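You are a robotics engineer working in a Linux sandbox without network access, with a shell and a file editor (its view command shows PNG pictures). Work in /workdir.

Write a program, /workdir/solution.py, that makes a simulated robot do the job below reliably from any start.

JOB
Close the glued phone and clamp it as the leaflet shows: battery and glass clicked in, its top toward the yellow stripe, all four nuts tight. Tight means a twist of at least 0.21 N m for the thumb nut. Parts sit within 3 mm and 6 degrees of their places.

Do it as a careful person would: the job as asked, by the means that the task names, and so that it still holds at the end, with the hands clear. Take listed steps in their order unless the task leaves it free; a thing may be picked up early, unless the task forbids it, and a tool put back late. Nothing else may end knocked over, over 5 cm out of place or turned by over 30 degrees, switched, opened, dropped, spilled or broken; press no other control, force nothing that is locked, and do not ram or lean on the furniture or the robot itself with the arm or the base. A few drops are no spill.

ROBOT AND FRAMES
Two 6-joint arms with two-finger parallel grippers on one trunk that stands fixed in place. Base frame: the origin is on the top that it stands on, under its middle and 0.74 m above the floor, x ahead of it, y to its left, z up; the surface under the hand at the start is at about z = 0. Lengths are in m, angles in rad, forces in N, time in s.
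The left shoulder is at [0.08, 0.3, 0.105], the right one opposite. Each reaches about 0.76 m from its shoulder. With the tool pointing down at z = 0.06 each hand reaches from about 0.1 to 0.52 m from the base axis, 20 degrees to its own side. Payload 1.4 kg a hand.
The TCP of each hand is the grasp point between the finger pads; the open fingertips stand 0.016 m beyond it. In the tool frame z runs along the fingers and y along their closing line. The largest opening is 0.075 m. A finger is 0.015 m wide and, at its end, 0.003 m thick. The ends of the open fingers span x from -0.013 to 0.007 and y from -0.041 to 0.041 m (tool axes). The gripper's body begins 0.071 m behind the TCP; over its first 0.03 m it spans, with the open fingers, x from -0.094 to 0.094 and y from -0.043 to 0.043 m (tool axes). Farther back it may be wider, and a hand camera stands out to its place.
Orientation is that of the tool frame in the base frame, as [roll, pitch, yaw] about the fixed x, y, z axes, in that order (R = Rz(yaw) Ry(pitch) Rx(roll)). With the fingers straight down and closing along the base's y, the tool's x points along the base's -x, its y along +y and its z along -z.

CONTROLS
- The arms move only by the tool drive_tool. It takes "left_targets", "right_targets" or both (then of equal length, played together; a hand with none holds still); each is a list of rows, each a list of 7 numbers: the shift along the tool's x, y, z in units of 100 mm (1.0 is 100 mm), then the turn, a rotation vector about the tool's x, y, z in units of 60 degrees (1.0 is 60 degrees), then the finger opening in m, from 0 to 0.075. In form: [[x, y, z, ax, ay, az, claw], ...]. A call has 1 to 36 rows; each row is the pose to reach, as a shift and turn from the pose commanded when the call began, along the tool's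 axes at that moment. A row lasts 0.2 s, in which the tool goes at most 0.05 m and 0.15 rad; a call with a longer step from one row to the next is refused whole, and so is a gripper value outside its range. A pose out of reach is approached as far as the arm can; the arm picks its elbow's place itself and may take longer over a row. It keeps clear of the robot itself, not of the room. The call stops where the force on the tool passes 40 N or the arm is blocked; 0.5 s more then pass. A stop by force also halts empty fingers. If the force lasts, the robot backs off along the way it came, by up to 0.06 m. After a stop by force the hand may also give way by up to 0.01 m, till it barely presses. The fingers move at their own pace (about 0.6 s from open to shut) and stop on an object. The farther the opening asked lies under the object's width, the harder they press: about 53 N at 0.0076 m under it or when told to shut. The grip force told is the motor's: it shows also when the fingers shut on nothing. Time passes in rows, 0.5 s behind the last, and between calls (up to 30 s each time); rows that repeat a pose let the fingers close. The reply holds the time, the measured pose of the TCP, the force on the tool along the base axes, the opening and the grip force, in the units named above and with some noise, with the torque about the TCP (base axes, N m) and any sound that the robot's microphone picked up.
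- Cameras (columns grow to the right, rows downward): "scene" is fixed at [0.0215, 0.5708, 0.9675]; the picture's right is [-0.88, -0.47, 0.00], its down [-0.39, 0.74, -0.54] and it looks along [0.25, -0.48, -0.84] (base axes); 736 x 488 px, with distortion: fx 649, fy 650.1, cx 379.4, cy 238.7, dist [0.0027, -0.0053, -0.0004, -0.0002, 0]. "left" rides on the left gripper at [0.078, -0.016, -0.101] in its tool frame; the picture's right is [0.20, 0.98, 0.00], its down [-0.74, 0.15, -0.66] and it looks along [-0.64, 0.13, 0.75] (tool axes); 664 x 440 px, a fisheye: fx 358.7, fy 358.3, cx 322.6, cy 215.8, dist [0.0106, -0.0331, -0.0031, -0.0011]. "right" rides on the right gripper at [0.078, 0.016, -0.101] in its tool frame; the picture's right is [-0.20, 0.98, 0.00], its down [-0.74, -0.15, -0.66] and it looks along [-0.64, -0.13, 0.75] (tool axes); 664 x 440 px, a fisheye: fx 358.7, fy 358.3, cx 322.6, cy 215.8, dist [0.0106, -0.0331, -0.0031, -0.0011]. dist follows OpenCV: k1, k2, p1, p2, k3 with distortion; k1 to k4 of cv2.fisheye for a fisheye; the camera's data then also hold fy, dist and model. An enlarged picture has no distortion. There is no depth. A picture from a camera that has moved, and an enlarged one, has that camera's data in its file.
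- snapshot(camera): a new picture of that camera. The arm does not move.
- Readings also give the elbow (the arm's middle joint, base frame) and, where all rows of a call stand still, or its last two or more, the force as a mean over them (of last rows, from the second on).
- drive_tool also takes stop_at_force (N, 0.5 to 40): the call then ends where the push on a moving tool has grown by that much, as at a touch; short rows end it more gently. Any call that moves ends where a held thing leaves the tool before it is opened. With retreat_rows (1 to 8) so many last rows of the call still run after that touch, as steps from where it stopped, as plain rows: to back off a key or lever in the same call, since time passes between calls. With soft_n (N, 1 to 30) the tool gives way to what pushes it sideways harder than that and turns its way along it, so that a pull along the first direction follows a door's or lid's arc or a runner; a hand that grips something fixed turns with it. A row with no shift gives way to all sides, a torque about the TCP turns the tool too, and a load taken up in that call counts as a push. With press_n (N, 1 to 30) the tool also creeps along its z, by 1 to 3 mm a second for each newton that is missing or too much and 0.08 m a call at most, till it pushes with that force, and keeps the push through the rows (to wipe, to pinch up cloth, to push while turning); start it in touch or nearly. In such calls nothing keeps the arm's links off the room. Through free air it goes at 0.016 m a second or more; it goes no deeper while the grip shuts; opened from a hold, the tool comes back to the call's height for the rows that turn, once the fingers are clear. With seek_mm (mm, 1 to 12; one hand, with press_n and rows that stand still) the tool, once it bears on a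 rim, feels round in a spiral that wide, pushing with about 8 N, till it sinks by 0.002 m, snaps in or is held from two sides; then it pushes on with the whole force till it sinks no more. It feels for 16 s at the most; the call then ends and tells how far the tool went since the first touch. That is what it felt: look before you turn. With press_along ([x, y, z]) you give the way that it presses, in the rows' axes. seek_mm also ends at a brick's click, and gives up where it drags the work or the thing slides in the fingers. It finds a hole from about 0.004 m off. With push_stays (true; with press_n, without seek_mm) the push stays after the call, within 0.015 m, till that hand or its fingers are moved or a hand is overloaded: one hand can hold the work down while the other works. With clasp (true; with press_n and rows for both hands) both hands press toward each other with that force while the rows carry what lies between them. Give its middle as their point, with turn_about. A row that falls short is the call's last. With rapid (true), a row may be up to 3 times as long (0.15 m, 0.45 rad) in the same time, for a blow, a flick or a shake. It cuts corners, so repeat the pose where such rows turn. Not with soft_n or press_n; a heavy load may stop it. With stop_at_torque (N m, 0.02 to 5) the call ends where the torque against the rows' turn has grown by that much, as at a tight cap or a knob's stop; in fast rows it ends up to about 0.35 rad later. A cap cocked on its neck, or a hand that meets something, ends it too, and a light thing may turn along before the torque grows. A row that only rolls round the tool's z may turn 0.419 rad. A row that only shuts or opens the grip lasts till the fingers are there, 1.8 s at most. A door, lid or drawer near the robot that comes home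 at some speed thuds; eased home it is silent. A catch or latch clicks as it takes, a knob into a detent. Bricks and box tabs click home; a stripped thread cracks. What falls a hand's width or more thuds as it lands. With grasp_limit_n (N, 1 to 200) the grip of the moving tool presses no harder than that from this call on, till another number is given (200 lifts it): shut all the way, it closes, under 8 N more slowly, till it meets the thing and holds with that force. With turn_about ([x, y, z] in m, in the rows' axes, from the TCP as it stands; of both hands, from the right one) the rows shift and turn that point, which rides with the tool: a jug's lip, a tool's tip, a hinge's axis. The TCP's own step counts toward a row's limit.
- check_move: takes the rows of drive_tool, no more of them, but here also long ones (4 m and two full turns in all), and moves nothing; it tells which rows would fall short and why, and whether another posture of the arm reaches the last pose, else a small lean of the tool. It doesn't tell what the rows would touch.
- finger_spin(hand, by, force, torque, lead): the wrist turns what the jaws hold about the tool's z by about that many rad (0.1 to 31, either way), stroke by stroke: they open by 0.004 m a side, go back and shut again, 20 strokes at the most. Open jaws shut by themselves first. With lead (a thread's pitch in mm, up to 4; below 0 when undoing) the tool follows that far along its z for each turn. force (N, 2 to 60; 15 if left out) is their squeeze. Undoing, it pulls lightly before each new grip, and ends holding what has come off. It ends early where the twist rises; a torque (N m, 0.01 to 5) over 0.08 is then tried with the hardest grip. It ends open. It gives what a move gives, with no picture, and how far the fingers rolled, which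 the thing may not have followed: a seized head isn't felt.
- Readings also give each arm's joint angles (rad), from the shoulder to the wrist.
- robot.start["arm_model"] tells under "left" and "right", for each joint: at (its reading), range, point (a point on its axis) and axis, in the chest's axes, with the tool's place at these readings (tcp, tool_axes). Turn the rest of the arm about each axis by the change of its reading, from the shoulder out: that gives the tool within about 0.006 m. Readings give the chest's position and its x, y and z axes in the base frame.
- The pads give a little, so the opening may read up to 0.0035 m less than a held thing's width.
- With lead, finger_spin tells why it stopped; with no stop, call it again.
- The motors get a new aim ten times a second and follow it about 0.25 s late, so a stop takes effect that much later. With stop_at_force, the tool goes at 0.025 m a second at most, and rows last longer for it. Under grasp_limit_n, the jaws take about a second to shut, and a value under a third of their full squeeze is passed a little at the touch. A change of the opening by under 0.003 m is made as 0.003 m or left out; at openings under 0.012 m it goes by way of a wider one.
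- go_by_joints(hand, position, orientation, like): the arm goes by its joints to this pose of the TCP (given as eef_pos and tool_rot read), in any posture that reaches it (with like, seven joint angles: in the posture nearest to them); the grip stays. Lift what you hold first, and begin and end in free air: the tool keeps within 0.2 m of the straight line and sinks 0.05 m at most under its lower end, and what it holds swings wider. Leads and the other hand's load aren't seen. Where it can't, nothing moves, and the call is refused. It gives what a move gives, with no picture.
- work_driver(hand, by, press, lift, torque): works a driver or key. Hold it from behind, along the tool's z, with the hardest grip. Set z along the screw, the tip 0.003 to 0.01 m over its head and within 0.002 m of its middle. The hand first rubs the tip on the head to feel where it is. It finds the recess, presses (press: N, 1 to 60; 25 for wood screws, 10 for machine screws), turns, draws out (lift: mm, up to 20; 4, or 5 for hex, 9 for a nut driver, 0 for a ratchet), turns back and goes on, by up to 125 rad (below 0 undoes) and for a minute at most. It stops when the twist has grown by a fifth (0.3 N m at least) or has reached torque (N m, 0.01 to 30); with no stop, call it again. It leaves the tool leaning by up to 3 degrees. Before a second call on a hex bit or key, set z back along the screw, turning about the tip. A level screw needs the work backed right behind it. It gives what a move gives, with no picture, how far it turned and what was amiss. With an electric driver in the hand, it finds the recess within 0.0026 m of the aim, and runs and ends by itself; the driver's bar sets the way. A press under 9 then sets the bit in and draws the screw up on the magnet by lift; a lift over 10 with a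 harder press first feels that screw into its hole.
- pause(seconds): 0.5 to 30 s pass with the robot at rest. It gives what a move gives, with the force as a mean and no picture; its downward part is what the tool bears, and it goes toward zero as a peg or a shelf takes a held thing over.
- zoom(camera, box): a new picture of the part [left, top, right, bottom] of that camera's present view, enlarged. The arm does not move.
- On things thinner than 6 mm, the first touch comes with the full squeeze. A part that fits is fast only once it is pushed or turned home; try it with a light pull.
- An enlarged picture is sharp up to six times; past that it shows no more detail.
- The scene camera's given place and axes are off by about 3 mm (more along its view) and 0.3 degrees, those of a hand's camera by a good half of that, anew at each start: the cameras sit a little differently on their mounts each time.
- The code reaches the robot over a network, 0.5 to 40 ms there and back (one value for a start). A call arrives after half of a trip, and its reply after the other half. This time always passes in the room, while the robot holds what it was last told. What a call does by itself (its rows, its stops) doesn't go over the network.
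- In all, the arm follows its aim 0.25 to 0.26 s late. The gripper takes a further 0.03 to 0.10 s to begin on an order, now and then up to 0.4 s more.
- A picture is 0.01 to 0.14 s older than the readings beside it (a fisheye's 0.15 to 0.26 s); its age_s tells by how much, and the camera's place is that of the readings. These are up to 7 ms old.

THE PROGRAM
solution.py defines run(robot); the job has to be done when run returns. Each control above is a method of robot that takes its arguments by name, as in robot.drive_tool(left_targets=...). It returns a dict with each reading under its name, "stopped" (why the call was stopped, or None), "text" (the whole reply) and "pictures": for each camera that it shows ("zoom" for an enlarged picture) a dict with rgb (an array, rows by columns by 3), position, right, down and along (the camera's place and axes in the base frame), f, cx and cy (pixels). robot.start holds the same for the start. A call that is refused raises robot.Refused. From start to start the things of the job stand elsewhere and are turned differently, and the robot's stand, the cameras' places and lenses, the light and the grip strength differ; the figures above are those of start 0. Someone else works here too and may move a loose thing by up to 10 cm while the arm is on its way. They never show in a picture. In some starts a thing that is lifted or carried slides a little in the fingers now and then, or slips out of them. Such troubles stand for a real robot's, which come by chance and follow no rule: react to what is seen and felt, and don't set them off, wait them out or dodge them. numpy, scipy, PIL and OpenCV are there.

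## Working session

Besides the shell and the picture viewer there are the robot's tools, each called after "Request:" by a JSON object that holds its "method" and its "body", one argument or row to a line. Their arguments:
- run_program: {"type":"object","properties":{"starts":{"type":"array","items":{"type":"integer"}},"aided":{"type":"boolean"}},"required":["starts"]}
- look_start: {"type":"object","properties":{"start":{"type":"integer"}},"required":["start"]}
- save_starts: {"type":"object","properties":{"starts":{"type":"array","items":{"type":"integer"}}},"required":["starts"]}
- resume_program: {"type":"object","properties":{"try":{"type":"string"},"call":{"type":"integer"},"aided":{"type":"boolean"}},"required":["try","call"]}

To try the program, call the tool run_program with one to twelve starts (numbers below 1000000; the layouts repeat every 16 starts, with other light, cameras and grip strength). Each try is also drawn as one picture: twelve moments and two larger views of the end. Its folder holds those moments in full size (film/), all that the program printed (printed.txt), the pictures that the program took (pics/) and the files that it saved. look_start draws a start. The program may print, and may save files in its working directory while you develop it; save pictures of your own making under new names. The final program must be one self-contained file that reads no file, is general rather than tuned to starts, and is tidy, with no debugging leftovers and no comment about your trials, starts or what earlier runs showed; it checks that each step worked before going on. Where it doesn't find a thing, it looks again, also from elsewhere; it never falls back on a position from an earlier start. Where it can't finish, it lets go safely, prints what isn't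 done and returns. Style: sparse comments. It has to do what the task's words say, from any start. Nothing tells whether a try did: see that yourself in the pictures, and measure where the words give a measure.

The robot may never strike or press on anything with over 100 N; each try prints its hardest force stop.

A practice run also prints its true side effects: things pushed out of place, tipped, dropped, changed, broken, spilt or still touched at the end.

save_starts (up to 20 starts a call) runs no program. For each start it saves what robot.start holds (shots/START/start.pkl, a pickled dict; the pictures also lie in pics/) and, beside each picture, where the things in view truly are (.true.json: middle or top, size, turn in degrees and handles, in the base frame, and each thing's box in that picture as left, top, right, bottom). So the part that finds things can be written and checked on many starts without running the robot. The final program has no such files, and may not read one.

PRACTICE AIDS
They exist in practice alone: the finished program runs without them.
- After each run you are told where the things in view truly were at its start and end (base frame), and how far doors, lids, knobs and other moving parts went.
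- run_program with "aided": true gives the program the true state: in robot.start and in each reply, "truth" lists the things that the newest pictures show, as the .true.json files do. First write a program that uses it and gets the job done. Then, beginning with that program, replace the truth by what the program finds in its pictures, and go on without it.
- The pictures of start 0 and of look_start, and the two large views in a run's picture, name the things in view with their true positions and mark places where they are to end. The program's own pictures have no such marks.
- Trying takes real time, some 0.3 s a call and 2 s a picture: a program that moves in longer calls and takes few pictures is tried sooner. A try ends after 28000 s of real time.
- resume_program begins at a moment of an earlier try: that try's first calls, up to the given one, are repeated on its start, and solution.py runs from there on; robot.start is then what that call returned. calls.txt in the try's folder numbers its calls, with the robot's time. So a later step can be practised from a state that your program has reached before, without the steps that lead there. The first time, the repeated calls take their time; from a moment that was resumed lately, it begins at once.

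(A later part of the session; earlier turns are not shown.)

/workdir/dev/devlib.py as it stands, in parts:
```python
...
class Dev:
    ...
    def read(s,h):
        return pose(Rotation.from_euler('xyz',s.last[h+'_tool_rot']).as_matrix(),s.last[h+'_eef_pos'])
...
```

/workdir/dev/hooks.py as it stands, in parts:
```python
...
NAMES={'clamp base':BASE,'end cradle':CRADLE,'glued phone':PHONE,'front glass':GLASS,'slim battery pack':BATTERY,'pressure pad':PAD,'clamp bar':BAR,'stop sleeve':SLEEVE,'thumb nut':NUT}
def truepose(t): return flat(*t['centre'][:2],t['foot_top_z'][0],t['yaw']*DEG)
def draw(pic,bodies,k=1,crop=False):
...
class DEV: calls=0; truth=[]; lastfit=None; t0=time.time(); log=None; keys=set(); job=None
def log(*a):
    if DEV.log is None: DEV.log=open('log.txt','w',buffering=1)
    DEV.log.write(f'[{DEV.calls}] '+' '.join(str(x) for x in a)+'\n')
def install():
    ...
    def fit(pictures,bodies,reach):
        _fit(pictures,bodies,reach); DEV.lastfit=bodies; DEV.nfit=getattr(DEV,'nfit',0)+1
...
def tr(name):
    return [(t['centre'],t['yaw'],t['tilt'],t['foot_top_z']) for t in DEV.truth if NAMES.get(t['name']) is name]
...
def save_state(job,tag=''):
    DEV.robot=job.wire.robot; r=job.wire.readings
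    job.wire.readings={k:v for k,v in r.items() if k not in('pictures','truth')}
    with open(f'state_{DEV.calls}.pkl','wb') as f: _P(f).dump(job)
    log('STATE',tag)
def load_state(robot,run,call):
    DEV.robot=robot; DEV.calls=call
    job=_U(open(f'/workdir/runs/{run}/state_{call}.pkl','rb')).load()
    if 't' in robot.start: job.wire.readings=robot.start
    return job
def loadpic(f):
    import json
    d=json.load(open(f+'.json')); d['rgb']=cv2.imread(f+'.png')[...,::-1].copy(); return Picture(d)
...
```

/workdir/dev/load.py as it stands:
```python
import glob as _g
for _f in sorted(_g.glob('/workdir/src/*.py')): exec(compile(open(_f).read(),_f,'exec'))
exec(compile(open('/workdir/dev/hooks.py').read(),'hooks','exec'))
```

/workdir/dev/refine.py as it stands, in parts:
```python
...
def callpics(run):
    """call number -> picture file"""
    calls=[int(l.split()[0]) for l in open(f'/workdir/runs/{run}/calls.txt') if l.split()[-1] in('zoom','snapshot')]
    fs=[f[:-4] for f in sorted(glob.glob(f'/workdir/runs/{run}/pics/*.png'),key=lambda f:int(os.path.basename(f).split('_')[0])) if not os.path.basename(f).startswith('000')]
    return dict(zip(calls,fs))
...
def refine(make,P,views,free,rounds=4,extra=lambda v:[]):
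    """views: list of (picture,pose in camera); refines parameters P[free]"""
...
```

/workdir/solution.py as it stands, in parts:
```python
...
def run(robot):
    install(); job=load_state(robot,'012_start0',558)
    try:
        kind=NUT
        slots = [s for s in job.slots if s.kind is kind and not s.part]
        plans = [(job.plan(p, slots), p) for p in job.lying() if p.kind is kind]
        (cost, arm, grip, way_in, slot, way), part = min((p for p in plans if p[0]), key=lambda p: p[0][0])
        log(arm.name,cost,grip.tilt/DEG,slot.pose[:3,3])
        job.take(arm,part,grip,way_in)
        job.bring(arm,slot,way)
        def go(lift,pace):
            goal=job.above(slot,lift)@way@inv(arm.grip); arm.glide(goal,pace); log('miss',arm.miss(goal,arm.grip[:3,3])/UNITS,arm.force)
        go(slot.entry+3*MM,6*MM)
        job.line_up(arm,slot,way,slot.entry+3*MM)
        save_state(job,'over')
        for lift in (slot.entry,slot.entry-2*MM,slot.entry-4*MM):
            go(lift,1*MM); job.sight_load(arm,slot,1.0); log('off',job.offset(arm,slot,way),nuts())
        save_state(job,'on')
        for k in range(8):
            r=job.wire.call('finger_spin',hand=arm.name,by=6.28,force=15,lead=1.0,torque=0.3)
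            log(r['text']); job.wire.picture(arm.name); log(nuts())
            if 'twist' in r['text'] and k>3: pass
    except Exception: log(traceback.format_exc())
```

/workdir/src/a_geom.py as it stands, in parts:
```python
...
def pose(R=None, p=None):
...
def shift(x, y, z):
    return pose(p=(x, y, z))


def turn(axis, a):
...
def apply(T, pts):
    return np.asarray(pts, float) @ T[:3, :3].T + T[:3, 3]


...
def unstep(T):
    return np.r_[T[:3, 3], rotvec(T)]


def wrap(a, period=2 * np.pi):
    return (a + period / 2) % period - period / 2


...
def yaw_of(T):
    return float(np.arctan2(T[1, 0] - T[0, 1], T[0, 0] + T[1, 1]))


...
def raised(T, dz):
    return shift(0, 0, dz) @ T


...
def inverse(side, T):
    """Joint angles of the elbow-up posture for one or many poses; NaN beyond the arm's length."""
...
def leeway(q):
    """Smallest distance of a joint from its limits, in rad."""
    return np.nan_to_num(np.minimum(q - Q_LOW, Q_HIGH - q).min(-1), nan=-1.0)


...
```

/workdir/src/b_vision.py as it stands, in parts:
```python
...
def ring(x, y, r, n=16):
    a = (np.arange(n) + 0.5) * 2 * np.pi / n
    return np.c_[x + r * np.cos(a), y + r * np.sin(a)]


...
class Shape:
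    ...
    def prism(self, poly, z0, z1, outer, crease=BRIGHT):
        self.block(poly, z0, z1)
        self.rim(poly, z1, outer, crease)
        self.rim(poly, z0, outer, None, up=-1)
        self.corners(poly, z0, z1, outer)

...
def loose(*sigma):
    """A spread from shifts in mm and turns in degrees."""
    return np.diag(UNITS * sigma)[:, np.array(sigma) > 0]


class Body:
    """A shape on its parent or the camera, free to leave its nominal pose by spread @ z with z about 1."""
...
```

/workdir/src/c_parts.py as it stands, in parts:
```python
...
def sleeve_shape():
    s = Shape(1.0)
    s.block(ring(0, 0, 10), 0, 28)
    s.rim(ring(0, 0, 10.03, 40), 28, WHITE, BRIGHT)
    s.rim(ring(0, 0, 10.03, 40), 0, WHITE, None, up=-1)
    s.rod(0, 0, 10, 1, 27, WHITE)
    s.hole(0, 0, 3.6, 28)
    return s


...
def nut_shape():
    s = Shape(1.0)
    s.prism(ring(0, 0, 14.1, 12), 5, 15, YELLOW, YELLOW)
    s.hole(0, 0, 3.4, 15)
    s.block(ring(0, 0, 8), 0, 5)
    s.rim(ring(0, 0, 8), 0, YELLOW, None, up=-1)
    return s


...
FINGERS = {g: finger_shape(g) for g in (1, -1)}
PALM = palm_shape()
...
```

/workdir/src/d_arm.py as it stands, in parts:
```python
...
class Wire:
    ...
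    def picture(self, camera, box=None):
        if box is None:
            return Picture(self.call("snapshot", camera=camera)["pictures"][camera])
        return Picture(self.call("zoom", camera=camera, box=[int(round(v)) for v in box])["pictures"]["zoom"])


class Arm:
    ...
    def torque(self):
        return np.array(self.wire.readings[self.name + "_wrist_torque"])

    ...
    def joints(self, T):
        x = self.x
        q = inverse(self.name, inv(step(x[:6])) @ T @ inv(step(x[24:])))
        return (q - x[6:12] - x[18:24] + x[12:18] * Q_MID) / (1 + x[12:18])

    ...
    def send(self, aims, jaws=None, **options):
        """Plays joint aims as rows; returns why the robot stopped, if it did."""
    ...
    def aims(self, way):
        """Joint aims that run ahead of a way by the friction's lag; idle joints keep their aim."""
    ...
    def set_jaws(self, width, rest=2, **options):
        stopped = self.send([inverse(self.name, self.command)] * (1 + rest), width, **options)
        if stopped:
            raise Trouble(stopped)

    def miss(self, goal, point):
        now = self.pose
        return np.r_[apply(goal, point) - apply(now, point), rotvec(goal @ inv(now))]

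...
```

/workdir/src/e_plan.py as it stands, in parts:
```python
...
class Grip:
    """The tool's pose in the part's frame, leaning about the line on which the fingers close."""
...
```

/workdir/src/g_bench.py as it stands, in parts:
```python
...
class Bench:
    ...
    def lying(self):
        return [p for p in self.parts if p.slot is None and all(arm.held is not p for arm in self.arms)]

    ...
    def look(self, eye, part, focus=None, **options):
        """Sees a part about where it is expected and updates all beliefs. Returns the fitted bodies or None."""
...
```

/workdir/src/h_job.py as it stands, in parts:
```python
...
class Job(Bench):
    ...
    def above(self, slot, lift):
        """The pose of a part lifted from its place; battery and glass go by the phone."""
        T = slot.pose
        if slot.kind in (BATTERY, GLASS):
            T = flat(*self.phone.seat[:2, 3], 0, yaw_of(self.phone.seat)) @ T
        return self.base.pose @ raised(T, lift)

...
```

View /workdir/runs/tmp/a.png

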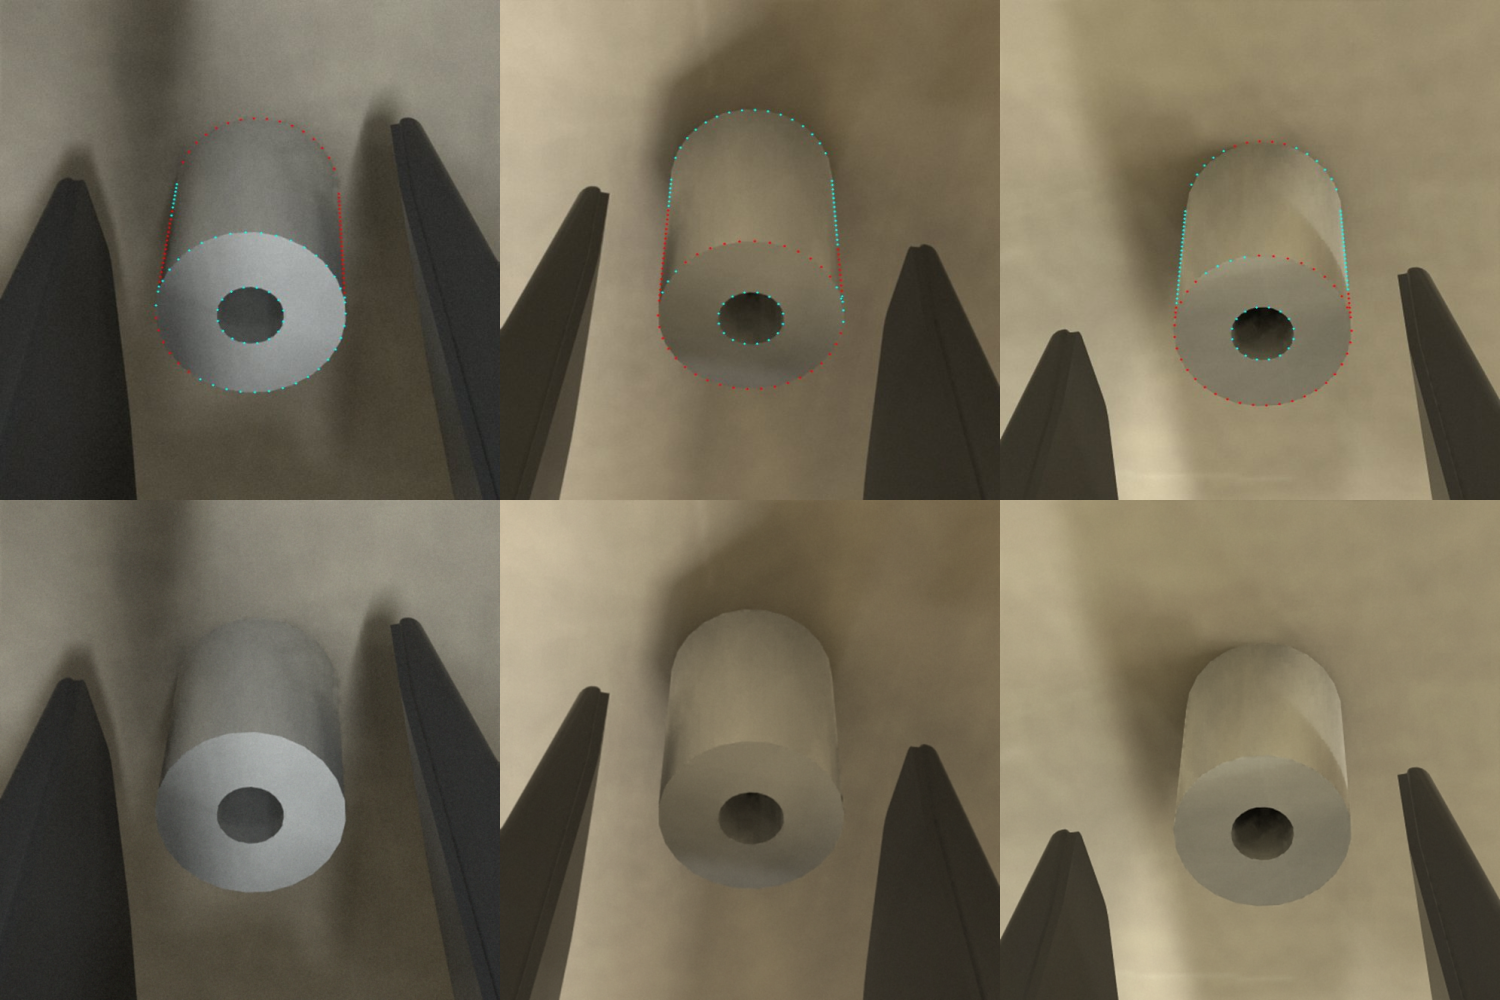

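```bash
cd /workdir; cat > dev/t15.py <<'E'
exec(open('/workdir/dev/refine.py').read())
def observations(run):
    f=open(f'/workdir/runs/{run}/obs.pkl','rb'); out=[]
    while True:
        try: out.append(pickle.load(f))
        except EOFError: return out
KINDS={k.name:k for k in NAMES.values()}
if __name__=='__main__':
  res={}
  for run in ('012_start0','012_start6','012_start8','012_start12'):
    cp=callpics(run)
    for o in observations(run):
        if o['kind'] not in sys.argv[1:]: continue
        p=loadpic(cp[o['call']]); K=KINDS[o['kind']]
        def test(T,n,sp):
            rng=np.random.default_rng(0); best=None
            for k in range(n):
                b=Body(K.shape,T,spread=sp); b.z=rng.normal(size=len(b.z))*(k>0)
                occ=[Body(S,P,seen=False,margin=1.2*MM) for nm,P,_,_ in o['bodies'] for S in [{'palm':PALM,'finger':FINGERS[1],'thumb':FINGERS[-1]}.get(nm)] if S]
                fit([p],[b]+occ,(8,4,2,1.2) if n>1 else (2,1.2))
                if best is None or b.support*(b.matched>14)>best.support*(best.matched>14): best=b
            return best
        a=test(o['T'],1,loose(1,1,.6,.3,.3,1)); f=[test(o['T']@shift(x,y,0),6,loose(3,3,1,.5,.5,3)) for x,y in ((0.025,0),(-0.025,0),(0,0.025),(0,-0.025))]
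        res.setdefault(o['kind'],[]).append((a.support,max(b.support*(b.matched>14) for b in f)))
  for k,r in res.items():
    r=np.array(r); print(k,len(r),'true',np.sort(r[:,0])[:10],'false',np.sort(r[:,1])[-6:])
E
python3 dev/t15.py sleeve
python3 - <<'E'
import re
s=open('/workdir/src/c_parts.py').read()
s=s.replace("28, WHITE, BRIGHT)","28, ANY, ANY)").replace("40), 0, WHITE, None","40), 0, ANY, None").replace("s.rod(0, 0, 10, 1, 27, WHITE)","s.rod(0, 0, 10, 1, 27, ANY)")
s=s.replace("s.prism(ring(0, 0, 14.1, 12), 5, 15, YELLOW, YELLOW)","s.prism(ring(0, 0, 14.1, 12), 5, 15, YELLOW, ANY)")
open('/workdir/src/c_parts.py','w').write(s)
s=open('/workdir/dev/hooks.py').read()
s=s.replace("t['yaw']*DEG)","(t['yaw']+15*(t['name']=='thumb nut'))*DEG)")
open('/workdir/dev/hooks.py','w').write(s)
E
python3 dev/t15.py sleeve cradle bar pad phone glass battery
```

```text
sleeve 57 true [0.15 0.34 0.49 0.51 0.52 0.52 0.53 0.53 0.55 0.56] false [0.   0.   0.   0.   0.38 0.39]
cradle 25 true [0.69 0.78 0.79 0.8  0.82 0.82 0.84 0.85 0.85 0.85] false [0.42 0.42 0.42 0.42 0.44 0.45]
phone 12 true [0.79 0.8  0.83 0.93 0.93 0.93 0.93 0.94 0.94 0.94] false [0.45 0.48 0.51 0.54 0.55 0.56]
battery 13 true [0.99 1.   1.   1.   1.   1.   1.   1.   1.   1.  ] false [0.67 0.67 0.68 0.68 0.72 0.82]
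glass 12 true [1. 1. 1. 1. 1. 1. 1. 1. 1. 1.] false [0.63 0.63 0.64 0.69 0.7  0.76]
pad 14 true [0.59 0.76 0.85 0.93 0.94 0.94 0.94 0.95 0.95 0.96] false [0.52 0.53 0.54 0.55 0.56 0.6 ]
sleeve 57 true [0.89 0.91 0.91 0.93 0.93 0.93 0.93 0.93 0.93 0.94] false [0.43 0.44 0.45 0.46 0.47 0.5 ]
bar 6 true [0.98 0.99 0.99 0.99 0.99 1.  ] false [0.42 0.44 0.48 0.65 0.67 0.7 ]
```

```bash
cd /workdir; python3 - <<'E'
s=open('solution.py').read()
s=s.replace("        kind=NUT\n","        kind=NUT\n        for p in job.lying():\n            if p.kind is NUT: p.pose=p.pose@turn('z',15*DEG)\n")
open('solution.py','w').write(s)
E
```

```text
(no output)
```

Request:
{"method": "resume_program", "body": {
  "try": "012_start0",
  "call": 558,
  "aided": true
}}

```text
start 0: the program ran to its end; ended at 889 s after 44 calls; force stops 0; side effects: gc nut0 is still touched; picture: runs/014_start0/film.png
truly, at the start (base frame, m): clamp base middle [0.376, 0.03, 0.03], turned -90.0 degrees; end cradle middle [0.496, 0.082, 0.011], turned 13.0 degrees; end cradle middle [0.222, 0.094, 0.011], turned -105.0 degrees; stop sleeve middle [0.36, 0.38, 0.014], turned 50.0 degrees; stop sleeve middle [0.472, 0.464, 0.014], turned 61.0 degrees; stop sleeve middle [0.255, -0.178, 0.014], turned -89.0 degrees; stop sleeve middle [0.178, -0.176, 0.014], turned 157.0 degrees; clamp bar middle [0.601, 0.401, 0.005], turned -67.0 degrees; clamp bar middle [0.368, -0.428, 0.005], turned -69.0 degrees; glued phone middle [0.408, 0.26, 0.016], turned -88.0 degrees; pressure pad middle [0.516, -0.329, 0.013], turned -178.0 degrees; thumb nut middle [0.201, 0.297, 0.008], turned 78.0 degrees; thumb nut middle [0.152, -0.008, 0.008], turned 117.0 degrees; thumb nut middle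 [0.484, -0.071, 0.008], turned -132.0 degrees; thumb nut middle [0.259, -0.104, 0.008], turned -29.0 degrees; slim battery pack middle [0.396, -0.199, 0.014], turned -92.0 degrees
truly, at the end (base frame, m): clamp base middle [0.376, 0.03, 0.03], turned -90.0 degrees; end cradle middle [0.376, 0.081, 0.027], turned 90.0 degrees; end cradle middle [0.377, -0.021, 0.027], turned -90.0 degrees; stop sleeve middle [0.321, 0.072, 0.03], turned 31.0 degrees; stop sleeve middle [0.431, 0.071, 0.03], turned -13.0 degrees; stop sleeve middle [0.321, -0.011, 0.03], turned -80.0 degrees; stop sleeve middle [0.431, -0.011, 0.03], turned -76.0 degrees; clamp bar middle [0.377, 0.071, 0.049], turned -90.0 degrees; clamp bar middle [0.376, -0.013, 0.049], turned -90.0 degrees; glued phone middle [0.377, 0.03, 0.028], turned -90.0 degrees; pressure pad middle [0.376, 0.03, 0.047], turned -90.0 degrees; thumb nut middle [0.321, 0.072, 0.065], turned -85.0 degrees; thumb nut middle [0.152, -0.008, 0.008], turned 117.0 degrees; thumb nut middle [0.484, -0.071, 0.008], turned -132.0 degrees; thumb nut middle [0.259, -0.104, 0.008], turned -29.0 degrees; front glass middle [0.377, 0.03, 0.032], turned -90.0 degrees
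```

```bash
cd /workdir; grep -v -E "^(left_|right_|chest|t:|left j|right j)" runs/014_start0/log.txt | cut -c1-330 | head -120
```

```text
[558] left 0.0 0.0 [-0.04 -0.06  0.05]
[560] NEWKEYS {'left_mean force': [0.53, -0.49, 0.57], 'right_mean force': [0.77, -0.43, 0.18]}
[561]  obs left nut OK sup 0.99 n 123 z 1.6 [ 0.5 -2.8 -1.  -0.1 -0.  -0.3] fits 1 0.1s
[563]  obs left nut OK sup 0.91 n 112 z 1.2 [ 0.4  0.2  0.1  0.  -0.  -0. ] fits 1 0.0s
[563]  settle 0 [-0.1  0.6  0.4  0.2 -0.1 -0.1] -> [-0.1  0.6  0.4  0.2 -0.1 -0.1]
[565]  obs left nut OK sup 1.00 n 122 z 0.6 [-0.2  0.5 -0.   0.1  0.   0. ] fits 1 0.0s
[565]  settle 0 [ 0.3 -0.  -0.9  0.  -0.1  0.2] -> [ 0.3 -0.  -0.9  0.  -0.1  0.2]
[571]  obs left base OK sup 0.94 n 150 z 1.4 [-0.5  1.6 -0.1  0.1 -0.1  0.2] held 0.84 [ 0.4  0.4 -0.5 -1.   0.5  2.2] fits 8 1.9s
[572] miss [-0.21  0.09  0.49  0.16 -0.18 -0.15] [-0.34  0.5   0.1 ]
[574]  obs left base OK sup 0.96 n 137 z 2.0 [ 0.2 -1.2 -0.4 -0.1  0.1 -0.3] held 0.90 [ 0.1 -0.  -0.1 -0.1  0.4  0.3] fits 1 0.2s
[575]  settle 1 [-1.1 -0.1  0.2 -0.1 -0.  -0. ] -> [-0.4  0.4  0.7 -0.1  0.  -1.6]
[577]  obs left base OK sup 0.96 n 134 z 2.4 [ 0.6  0.5  0.6  0.1 -0.1 -0.1] held 0.90 [ 0.1  0.  -0.1 -0.1 -0.   0.3] fits 1 0.1s
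[577]  settle 0 [ 0.1 -0.   1.  -0.2  0.  -1.4] -> [ 0.1 -0.   1.  -0.2  0.  -1.4]
[577] STATE over
[578] miss [-0.16 -0.17  0.32 -0.01 -0.04 -0.03] [ 1.36 -1.76  0.08]
[580]  obs left base OK sup 0.97 n 131 z 1.2 [-0.1  0.3  0.3  0.1 -0.1 -0. ] held 0.94 [ 0.1  0.   0.1 -0.3  0.6  0.6] fits 1 0.1s
[580] off [-0.18 -0.02  5.76  0.19  0.61 -0.61] [([0.321, 0.072, 0.067], -109.0, 0, [0.06, 0.075]), ([0.376, 0.03, 0.03], -90.0, 0, [0.0, 0.061])]
[581] miss [-0.18  0.12 -0.6   0.02  0.03  0.01] [ 0.74 -2.51  2.38]
[583]  obs left base OK sup 0.97 n 132 z 3.5 [-0.   0.2 -0.6 -0.2 -0.2  0.3] held 0.95 [ 0.   0.   0.  -0.2  0.2  0.6] fits 1 0.1s
[583] off [ 0.02  0.12  5.56  0.33  0.33 -0.91] [([0.321, 0.072, 0.067], -109.0, 0, [0.06, 0.075]), ([0.376, 0.03, 0.03], -90.0, 0, [0.0, 0.061])]
[584] miss [-0.6  -0.38 -2.68 -0.05  0.2  -0.  ] [ 0.6  -2.48  4.8 ]
[586]  obs left base OK sup 0.97 n 132 z 2.8 [-0.5  0.6 -0.6 -0.1 -0.1  0.3] held 0.95 [ 0.   0.  -0.  -0.   0.3  0.6] fits 1 0.2s
[586] off [-0.13  0.1   5.66  0.32  0.43 -0.86] [([0.321, 0.072, 0.067], -109.0, 0, [0.06, 0.075]), ([0.376, 0.03, 0.03], -90.0, 0, [0.0, 0.061])]
[586] STATE on
[587] NEWKEYS {'fingers rolled': 6.283, 'strokes': 5}
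[587] TEXT fingers rolled: 6.283
[587] TEXT strokes: 5
[587] t: 715.0
fingers rolled: 6.283
strokes: 5
[588] [([0.321, 0.072, 0.066], 166.0, 0, [0.059, 0.074]), ([0.376, 0.03, 0.03], -90.0, 0, [0.0, 0.061])]
[589] STOP the twist at the wrist rose to the torque asked for
[589] TEXT fingers rolled: 1.309
[589] TEXT strokes: 3
[589] TEXT stopped: the twist at the wrist rose to the torque asked for
[589] t: 762.4
fingers rolled: 1.309
strokes: 3
stopped: the twist at the wrist rose to the torque asked for
[590] [([0.321, 0.072, 0.066], 42.0, 0, [0.058, 0.073]), ([0.376, 0.03, 0.03], -90.0, 0, [0.0, 0.061])]
[591] STOP the twist at the wrist rose to the torque asked for
[591] TEXT fingers rolled: 2.74
[591] TEXT strokes: 4
[591] TEXT stopped: the twist at the wrist rose to the torque asked for
[591] t: 800.7
fingers rolled: 2.74
strokes: 4
stopped: the twist at the wrist rose to the torque asked for
[592] [([0.321, 0.072, 0.065], -85.0, 0, [0.058, 0.073]), ([0.376, 0.03, 0.03], -90.0, 0, [0.0, 0.061])]
[593] STOP the jaws are shut, and hold nothing
[593] TEXT fingers rolled: 0.0
[593] TEXT strokes: 0
[593] TEXT stopped: the jaws are shut, and hold nothing
[593] t: 810.0
fingers rolled: 0.0
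strokes: 0
stopped: the jaws are shut, and hold nothing
[594] [([0.321, 0.072, 0.065], -84.0, 0, [0.058, 0.073]), ([0.376, 0.03, 0.03], -90.0, 0, [0.0, 0.061])]
[595] STOP the jaws are shut, and hold nothing
[595] TEXT fingers rolled: 0.0
[595] TEXT strokes: 0
[595] TEXT stopped: the jaws are shut, and hold nothing
[595] t: 812.1
fingers rolled: 0.0
strokes: 0
stopped: the jaws are shut, and hold nothing
[596] [([0.321, 0.072, 0.065], -83.0, 0, [0.058, 0.073]), ([0.376, 0.03, 0.03], -90.0, 0, [0.0, 0.061])]
[597] STOP the grip shut on nothing
[597] TEXT fingers rolled: 1.012
[597] TEXT strokes: 3
[597] TEXT stopped: the grip shut on nothing
[597] t: 885.1
fingers rolled: 1.012
strokes: 3
stopped: the grip shut on nothing
[598] [([0.321, 0.072, 0.065], -85.0, 0, [0.058, 0.073]), ([0.376, 0.03, 0.03], -90.0, 0, [0.0, 0.061])]
[599] STOP the jaws are shut, and hold nothing
[599] TEXT fingers rolled: 0.0
[599] TEXT strokes: 0
[599] TEXT stopped: the jaws are shut, and hold nothing
[599] t: 887.1
fingers rolled: 0.0
strokes: 0
stopped: the jaws are shut, and hold nothing
[600] [([0.321, 0.072, 0.065], -85.0, 0, [0.058, 0.073]), ([0.376, 0.03, 0.03], -90.0, 0, [0.0, 0.061])]
[601] STOP the jaws are shut, and hold nothing
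[601] TEXT fingers rolled: 0.0
[601] TEXT strokes: 0
[601] TEXT stopped: the jaws are shut, and hold nothing
[601] t: 889.2
fingers rolled: 0.0
strokes: 0
stopped: the jaws are shut, and hold nothing
[602] [([0.321, 0.072, 0.065], -85.0, 0, [0.058, 0.073]), ([0.376, 0.03, 0.03], -90.0, 0, [0.0, 0.061])]
```

```bash
cd /workdir; cat > solution.py <<'E'
exec(open('/workdir/dev/load.py').read())
def nuts():
    return [(t['centre'],t['yaw'],t['tilt'],t['foot_top_z']) for t in DEV.truth if t['name']=='thumb nut' and t['foot_top_z'][0]>0.03]+tr(BASE)
def run(robot):
    install(); job=load_state(robot,'014_start0',586); t0=time.time()
    try:
        arm=job.arms[0]; slot=[s for s in job.slots if s.kind is NUT][0]; part=arm.held
        grip=Grip(NUT.grips[0],0)
        def at(yaw,lift): return job.above(slot,lift)@turn('z',yaw)@grip.pose
        yaws=np.arange(-360,360,5)*DEG
        q=arm.joints(np.array([at(y,0.003) for y in yaws])); ok=leeway(q)>3*DEG
        now=wrap(yaw_of(inv(job.above(slot,0))@arm.pose@inv(grip.pose))); i=np.argmin(abs(yaws-now)); lo=hi=i
        while ok[lo-1]: lo-=1
        while ok[hi+1]: hi+=1
        lo,hi=yaws[lo],yaws[hi]; log('range',lo/DEG,hi/DEG,now/DEG)
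        span=(hi-lo)//(30*DEG)*30*DEG; hi=lo+span
        def state(tag):
            lag=(inverse(arm.name,arm.command)-inverse(arm.name,arm.reading))/DEG
            log(tag,'lag',lag,'F',arm.force,'T',arm.torque,'open',round(arm.opening*1000,1),arm.wire.readings['left_finger_force'],'t',arm.wire.readings['t'],round(time.time()-t0))
        def stroke(a,b,l0,l1,**k):
            n=int(abs(b-a)/0.135)+1
            way=[arm.joints(at(a+(b-a)*s,l0+(l1-l0)*s)) for s in np.arange(1,n+1)/n]; aims=arm.aims(way)
            return arm.send(aims+aims[-1:]*2,**k)
        lift=5.7*MM
        arm.set_jaws(0,grasp_limit_n=12); state('limit')
        stroke(now,lo,lift-1.5*MM,lift-1.5*MM+(lo-now)/2/np.pi*MM); lift+=(lo-now)/2/np.pi*MM; state('first')
        for k in range(14):
            arm.held=None; part.slot=slot; slot.part=part; slot.seat=raised(slot.pose,lift)@turn('z',lo)
            arm.set_jaws(0.036,rest=1); stroke(lo,hi,lift,lift); state('back')
            focus=apply(job.base.pose@slot.seat,NUT.shape.points)
            seen=job.look(arm,job.base,focus,extra={part:np.array([.4,.4,.7,.3,.3,6])}); log(nuts())
            if seen:
                off=unstep(inv(slot.pose)@seen[part].local)/UNITS; log('nut',off,lift/MM,'miss',arm.miss(at(hi,lift),(0,0,TIP))/UNITS)
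            if lift<1*MM: save_state(job,f'near {lift} {lo} {hi}'); break
            arm.set_jaws(0,rest=1); state('shut')
            l1=lift-span/2/np.pi*MM
            st=stroke(hi,lo,lift,l1); lift=l1; state('fwd')
            if st: break
        for k in range(3):
            arm.set_jaws(0,rest=1); state('shut')
            a=hi
            while a>lo+1e-6:
                stroke(a,a-10*DEG,lift,lift); a-=10*DEG; lift-=MM/36; state(f'step {a/DEG:.0f}')
                if abs(arm.torque[2])>0.25: save_state(job,f'tight {a} {lift}'); job.wire.picture('left'); log(nuts()); return
            arm.set_jaws(0.036,rest=1); stroke(lo,hi,lift,lift)
    except Exception: log(traceback.format_exc())
E
```

```text
(no output)
```

Request:
{"method": "resume_program", "body": {
  "try": "014_start0",
  "call": 586,
  "aided": true
}}

```text
start 0: the program ran to its end; ended at 903 s after 129 calls; force stops 0; side effects: none; picture: runs/015_start0/film.png
truly, at the start (base frame, m): clamp base middle [0.376, 0.03, 0.03], turned -90.0 degrees; end cradle middle [0.496, 0.082, 0.011], turned 13.0 degrees; end cradle middle [0.222, 0.094, 0.011], turned -105.0 degrees; stop sleeve middle [0.36, 0.38, 0.014], turned 50.0 degrees; stop sleeve middle [0.472, 0.464, 0.014], turned 61.0 degrees; stop sleeve middle [0.255, -0.178, 0.014], turned -89.0 degrees; stop sleeve middle [0.178, -0.176, 0.014], turned 157.0 degrees; clamp bar middle [0.601, 0.401, 0.005], turned -67.0 degrees; clamp bar middle [0.368, -0.428, 0.005], turned -69.0 degrees; glued phone middle [0.408, 0.26, 0.016], turned -88.0 degrees; pressure pad middle [0.516, -0.329, 0.013], turned -178.0 degrees; thumb nut middle [0.201, 0.297, 0.008], turned 78.0 degrees; thumb nut middle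 [0.152, -0.008, 0.008], turned 117.0 degrees; thumb nut middle [0.484, -0.071, 0.008], turned -132.0 degrees; thumb nut middle [0.259, -0.104, 0.008], turned -29.0 degrees; slim battery pack middle [0.396, -0.199, 0.014], turned -92.0 degrees
truly, at the end (base frame, m): clamp base middle [0.376, 0.03, 0.03], turned -90.0 degrees; end cradle middle [0.376, 0.081, 0.027], turned 90.0 degrees; end cradle middle [0.377, -0.021, 0.027], turned -90.0 degrees; stop sleeve middle [0.321, 0.071, 0.03], turned 30.0 degrees; stop sleeve middle [0.431, 0.071, 0.03], turned -14.0 degrees; stop sleeve middle [0.321, -0.011, 0.03], turned -80.0 degrees; clamp bar middle [0.375, 0.071, 0.049], turned -90.0 degrees; clamp bar middle [0.376, -0.013, 0.049], turned -90.0 degrees; glued phone middle [0.377, 0.03, 0.028], turned -90.0 degrees; pressure pad middle [0.377, 0.03, 0.047], turned -90.0 degrees; thumb nut middle [0.321, 0.072, 0.061], turned -126.0 degrees; thumb nut middle [0.152, -0.008, 0.008], turned 117.0 degrees; thumb nut middle [0.484, -0.071, 0.008], turned -132.0 degrees; thumb nut middle [0.259, -0.104, 0.008], turned -29.0 degrees; front glass middle [0.377, 0.03, 0.032], turned -90.0 degrees; glass board middle [0.456, 0.261, 0.006], turned -88.0 degrees
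```

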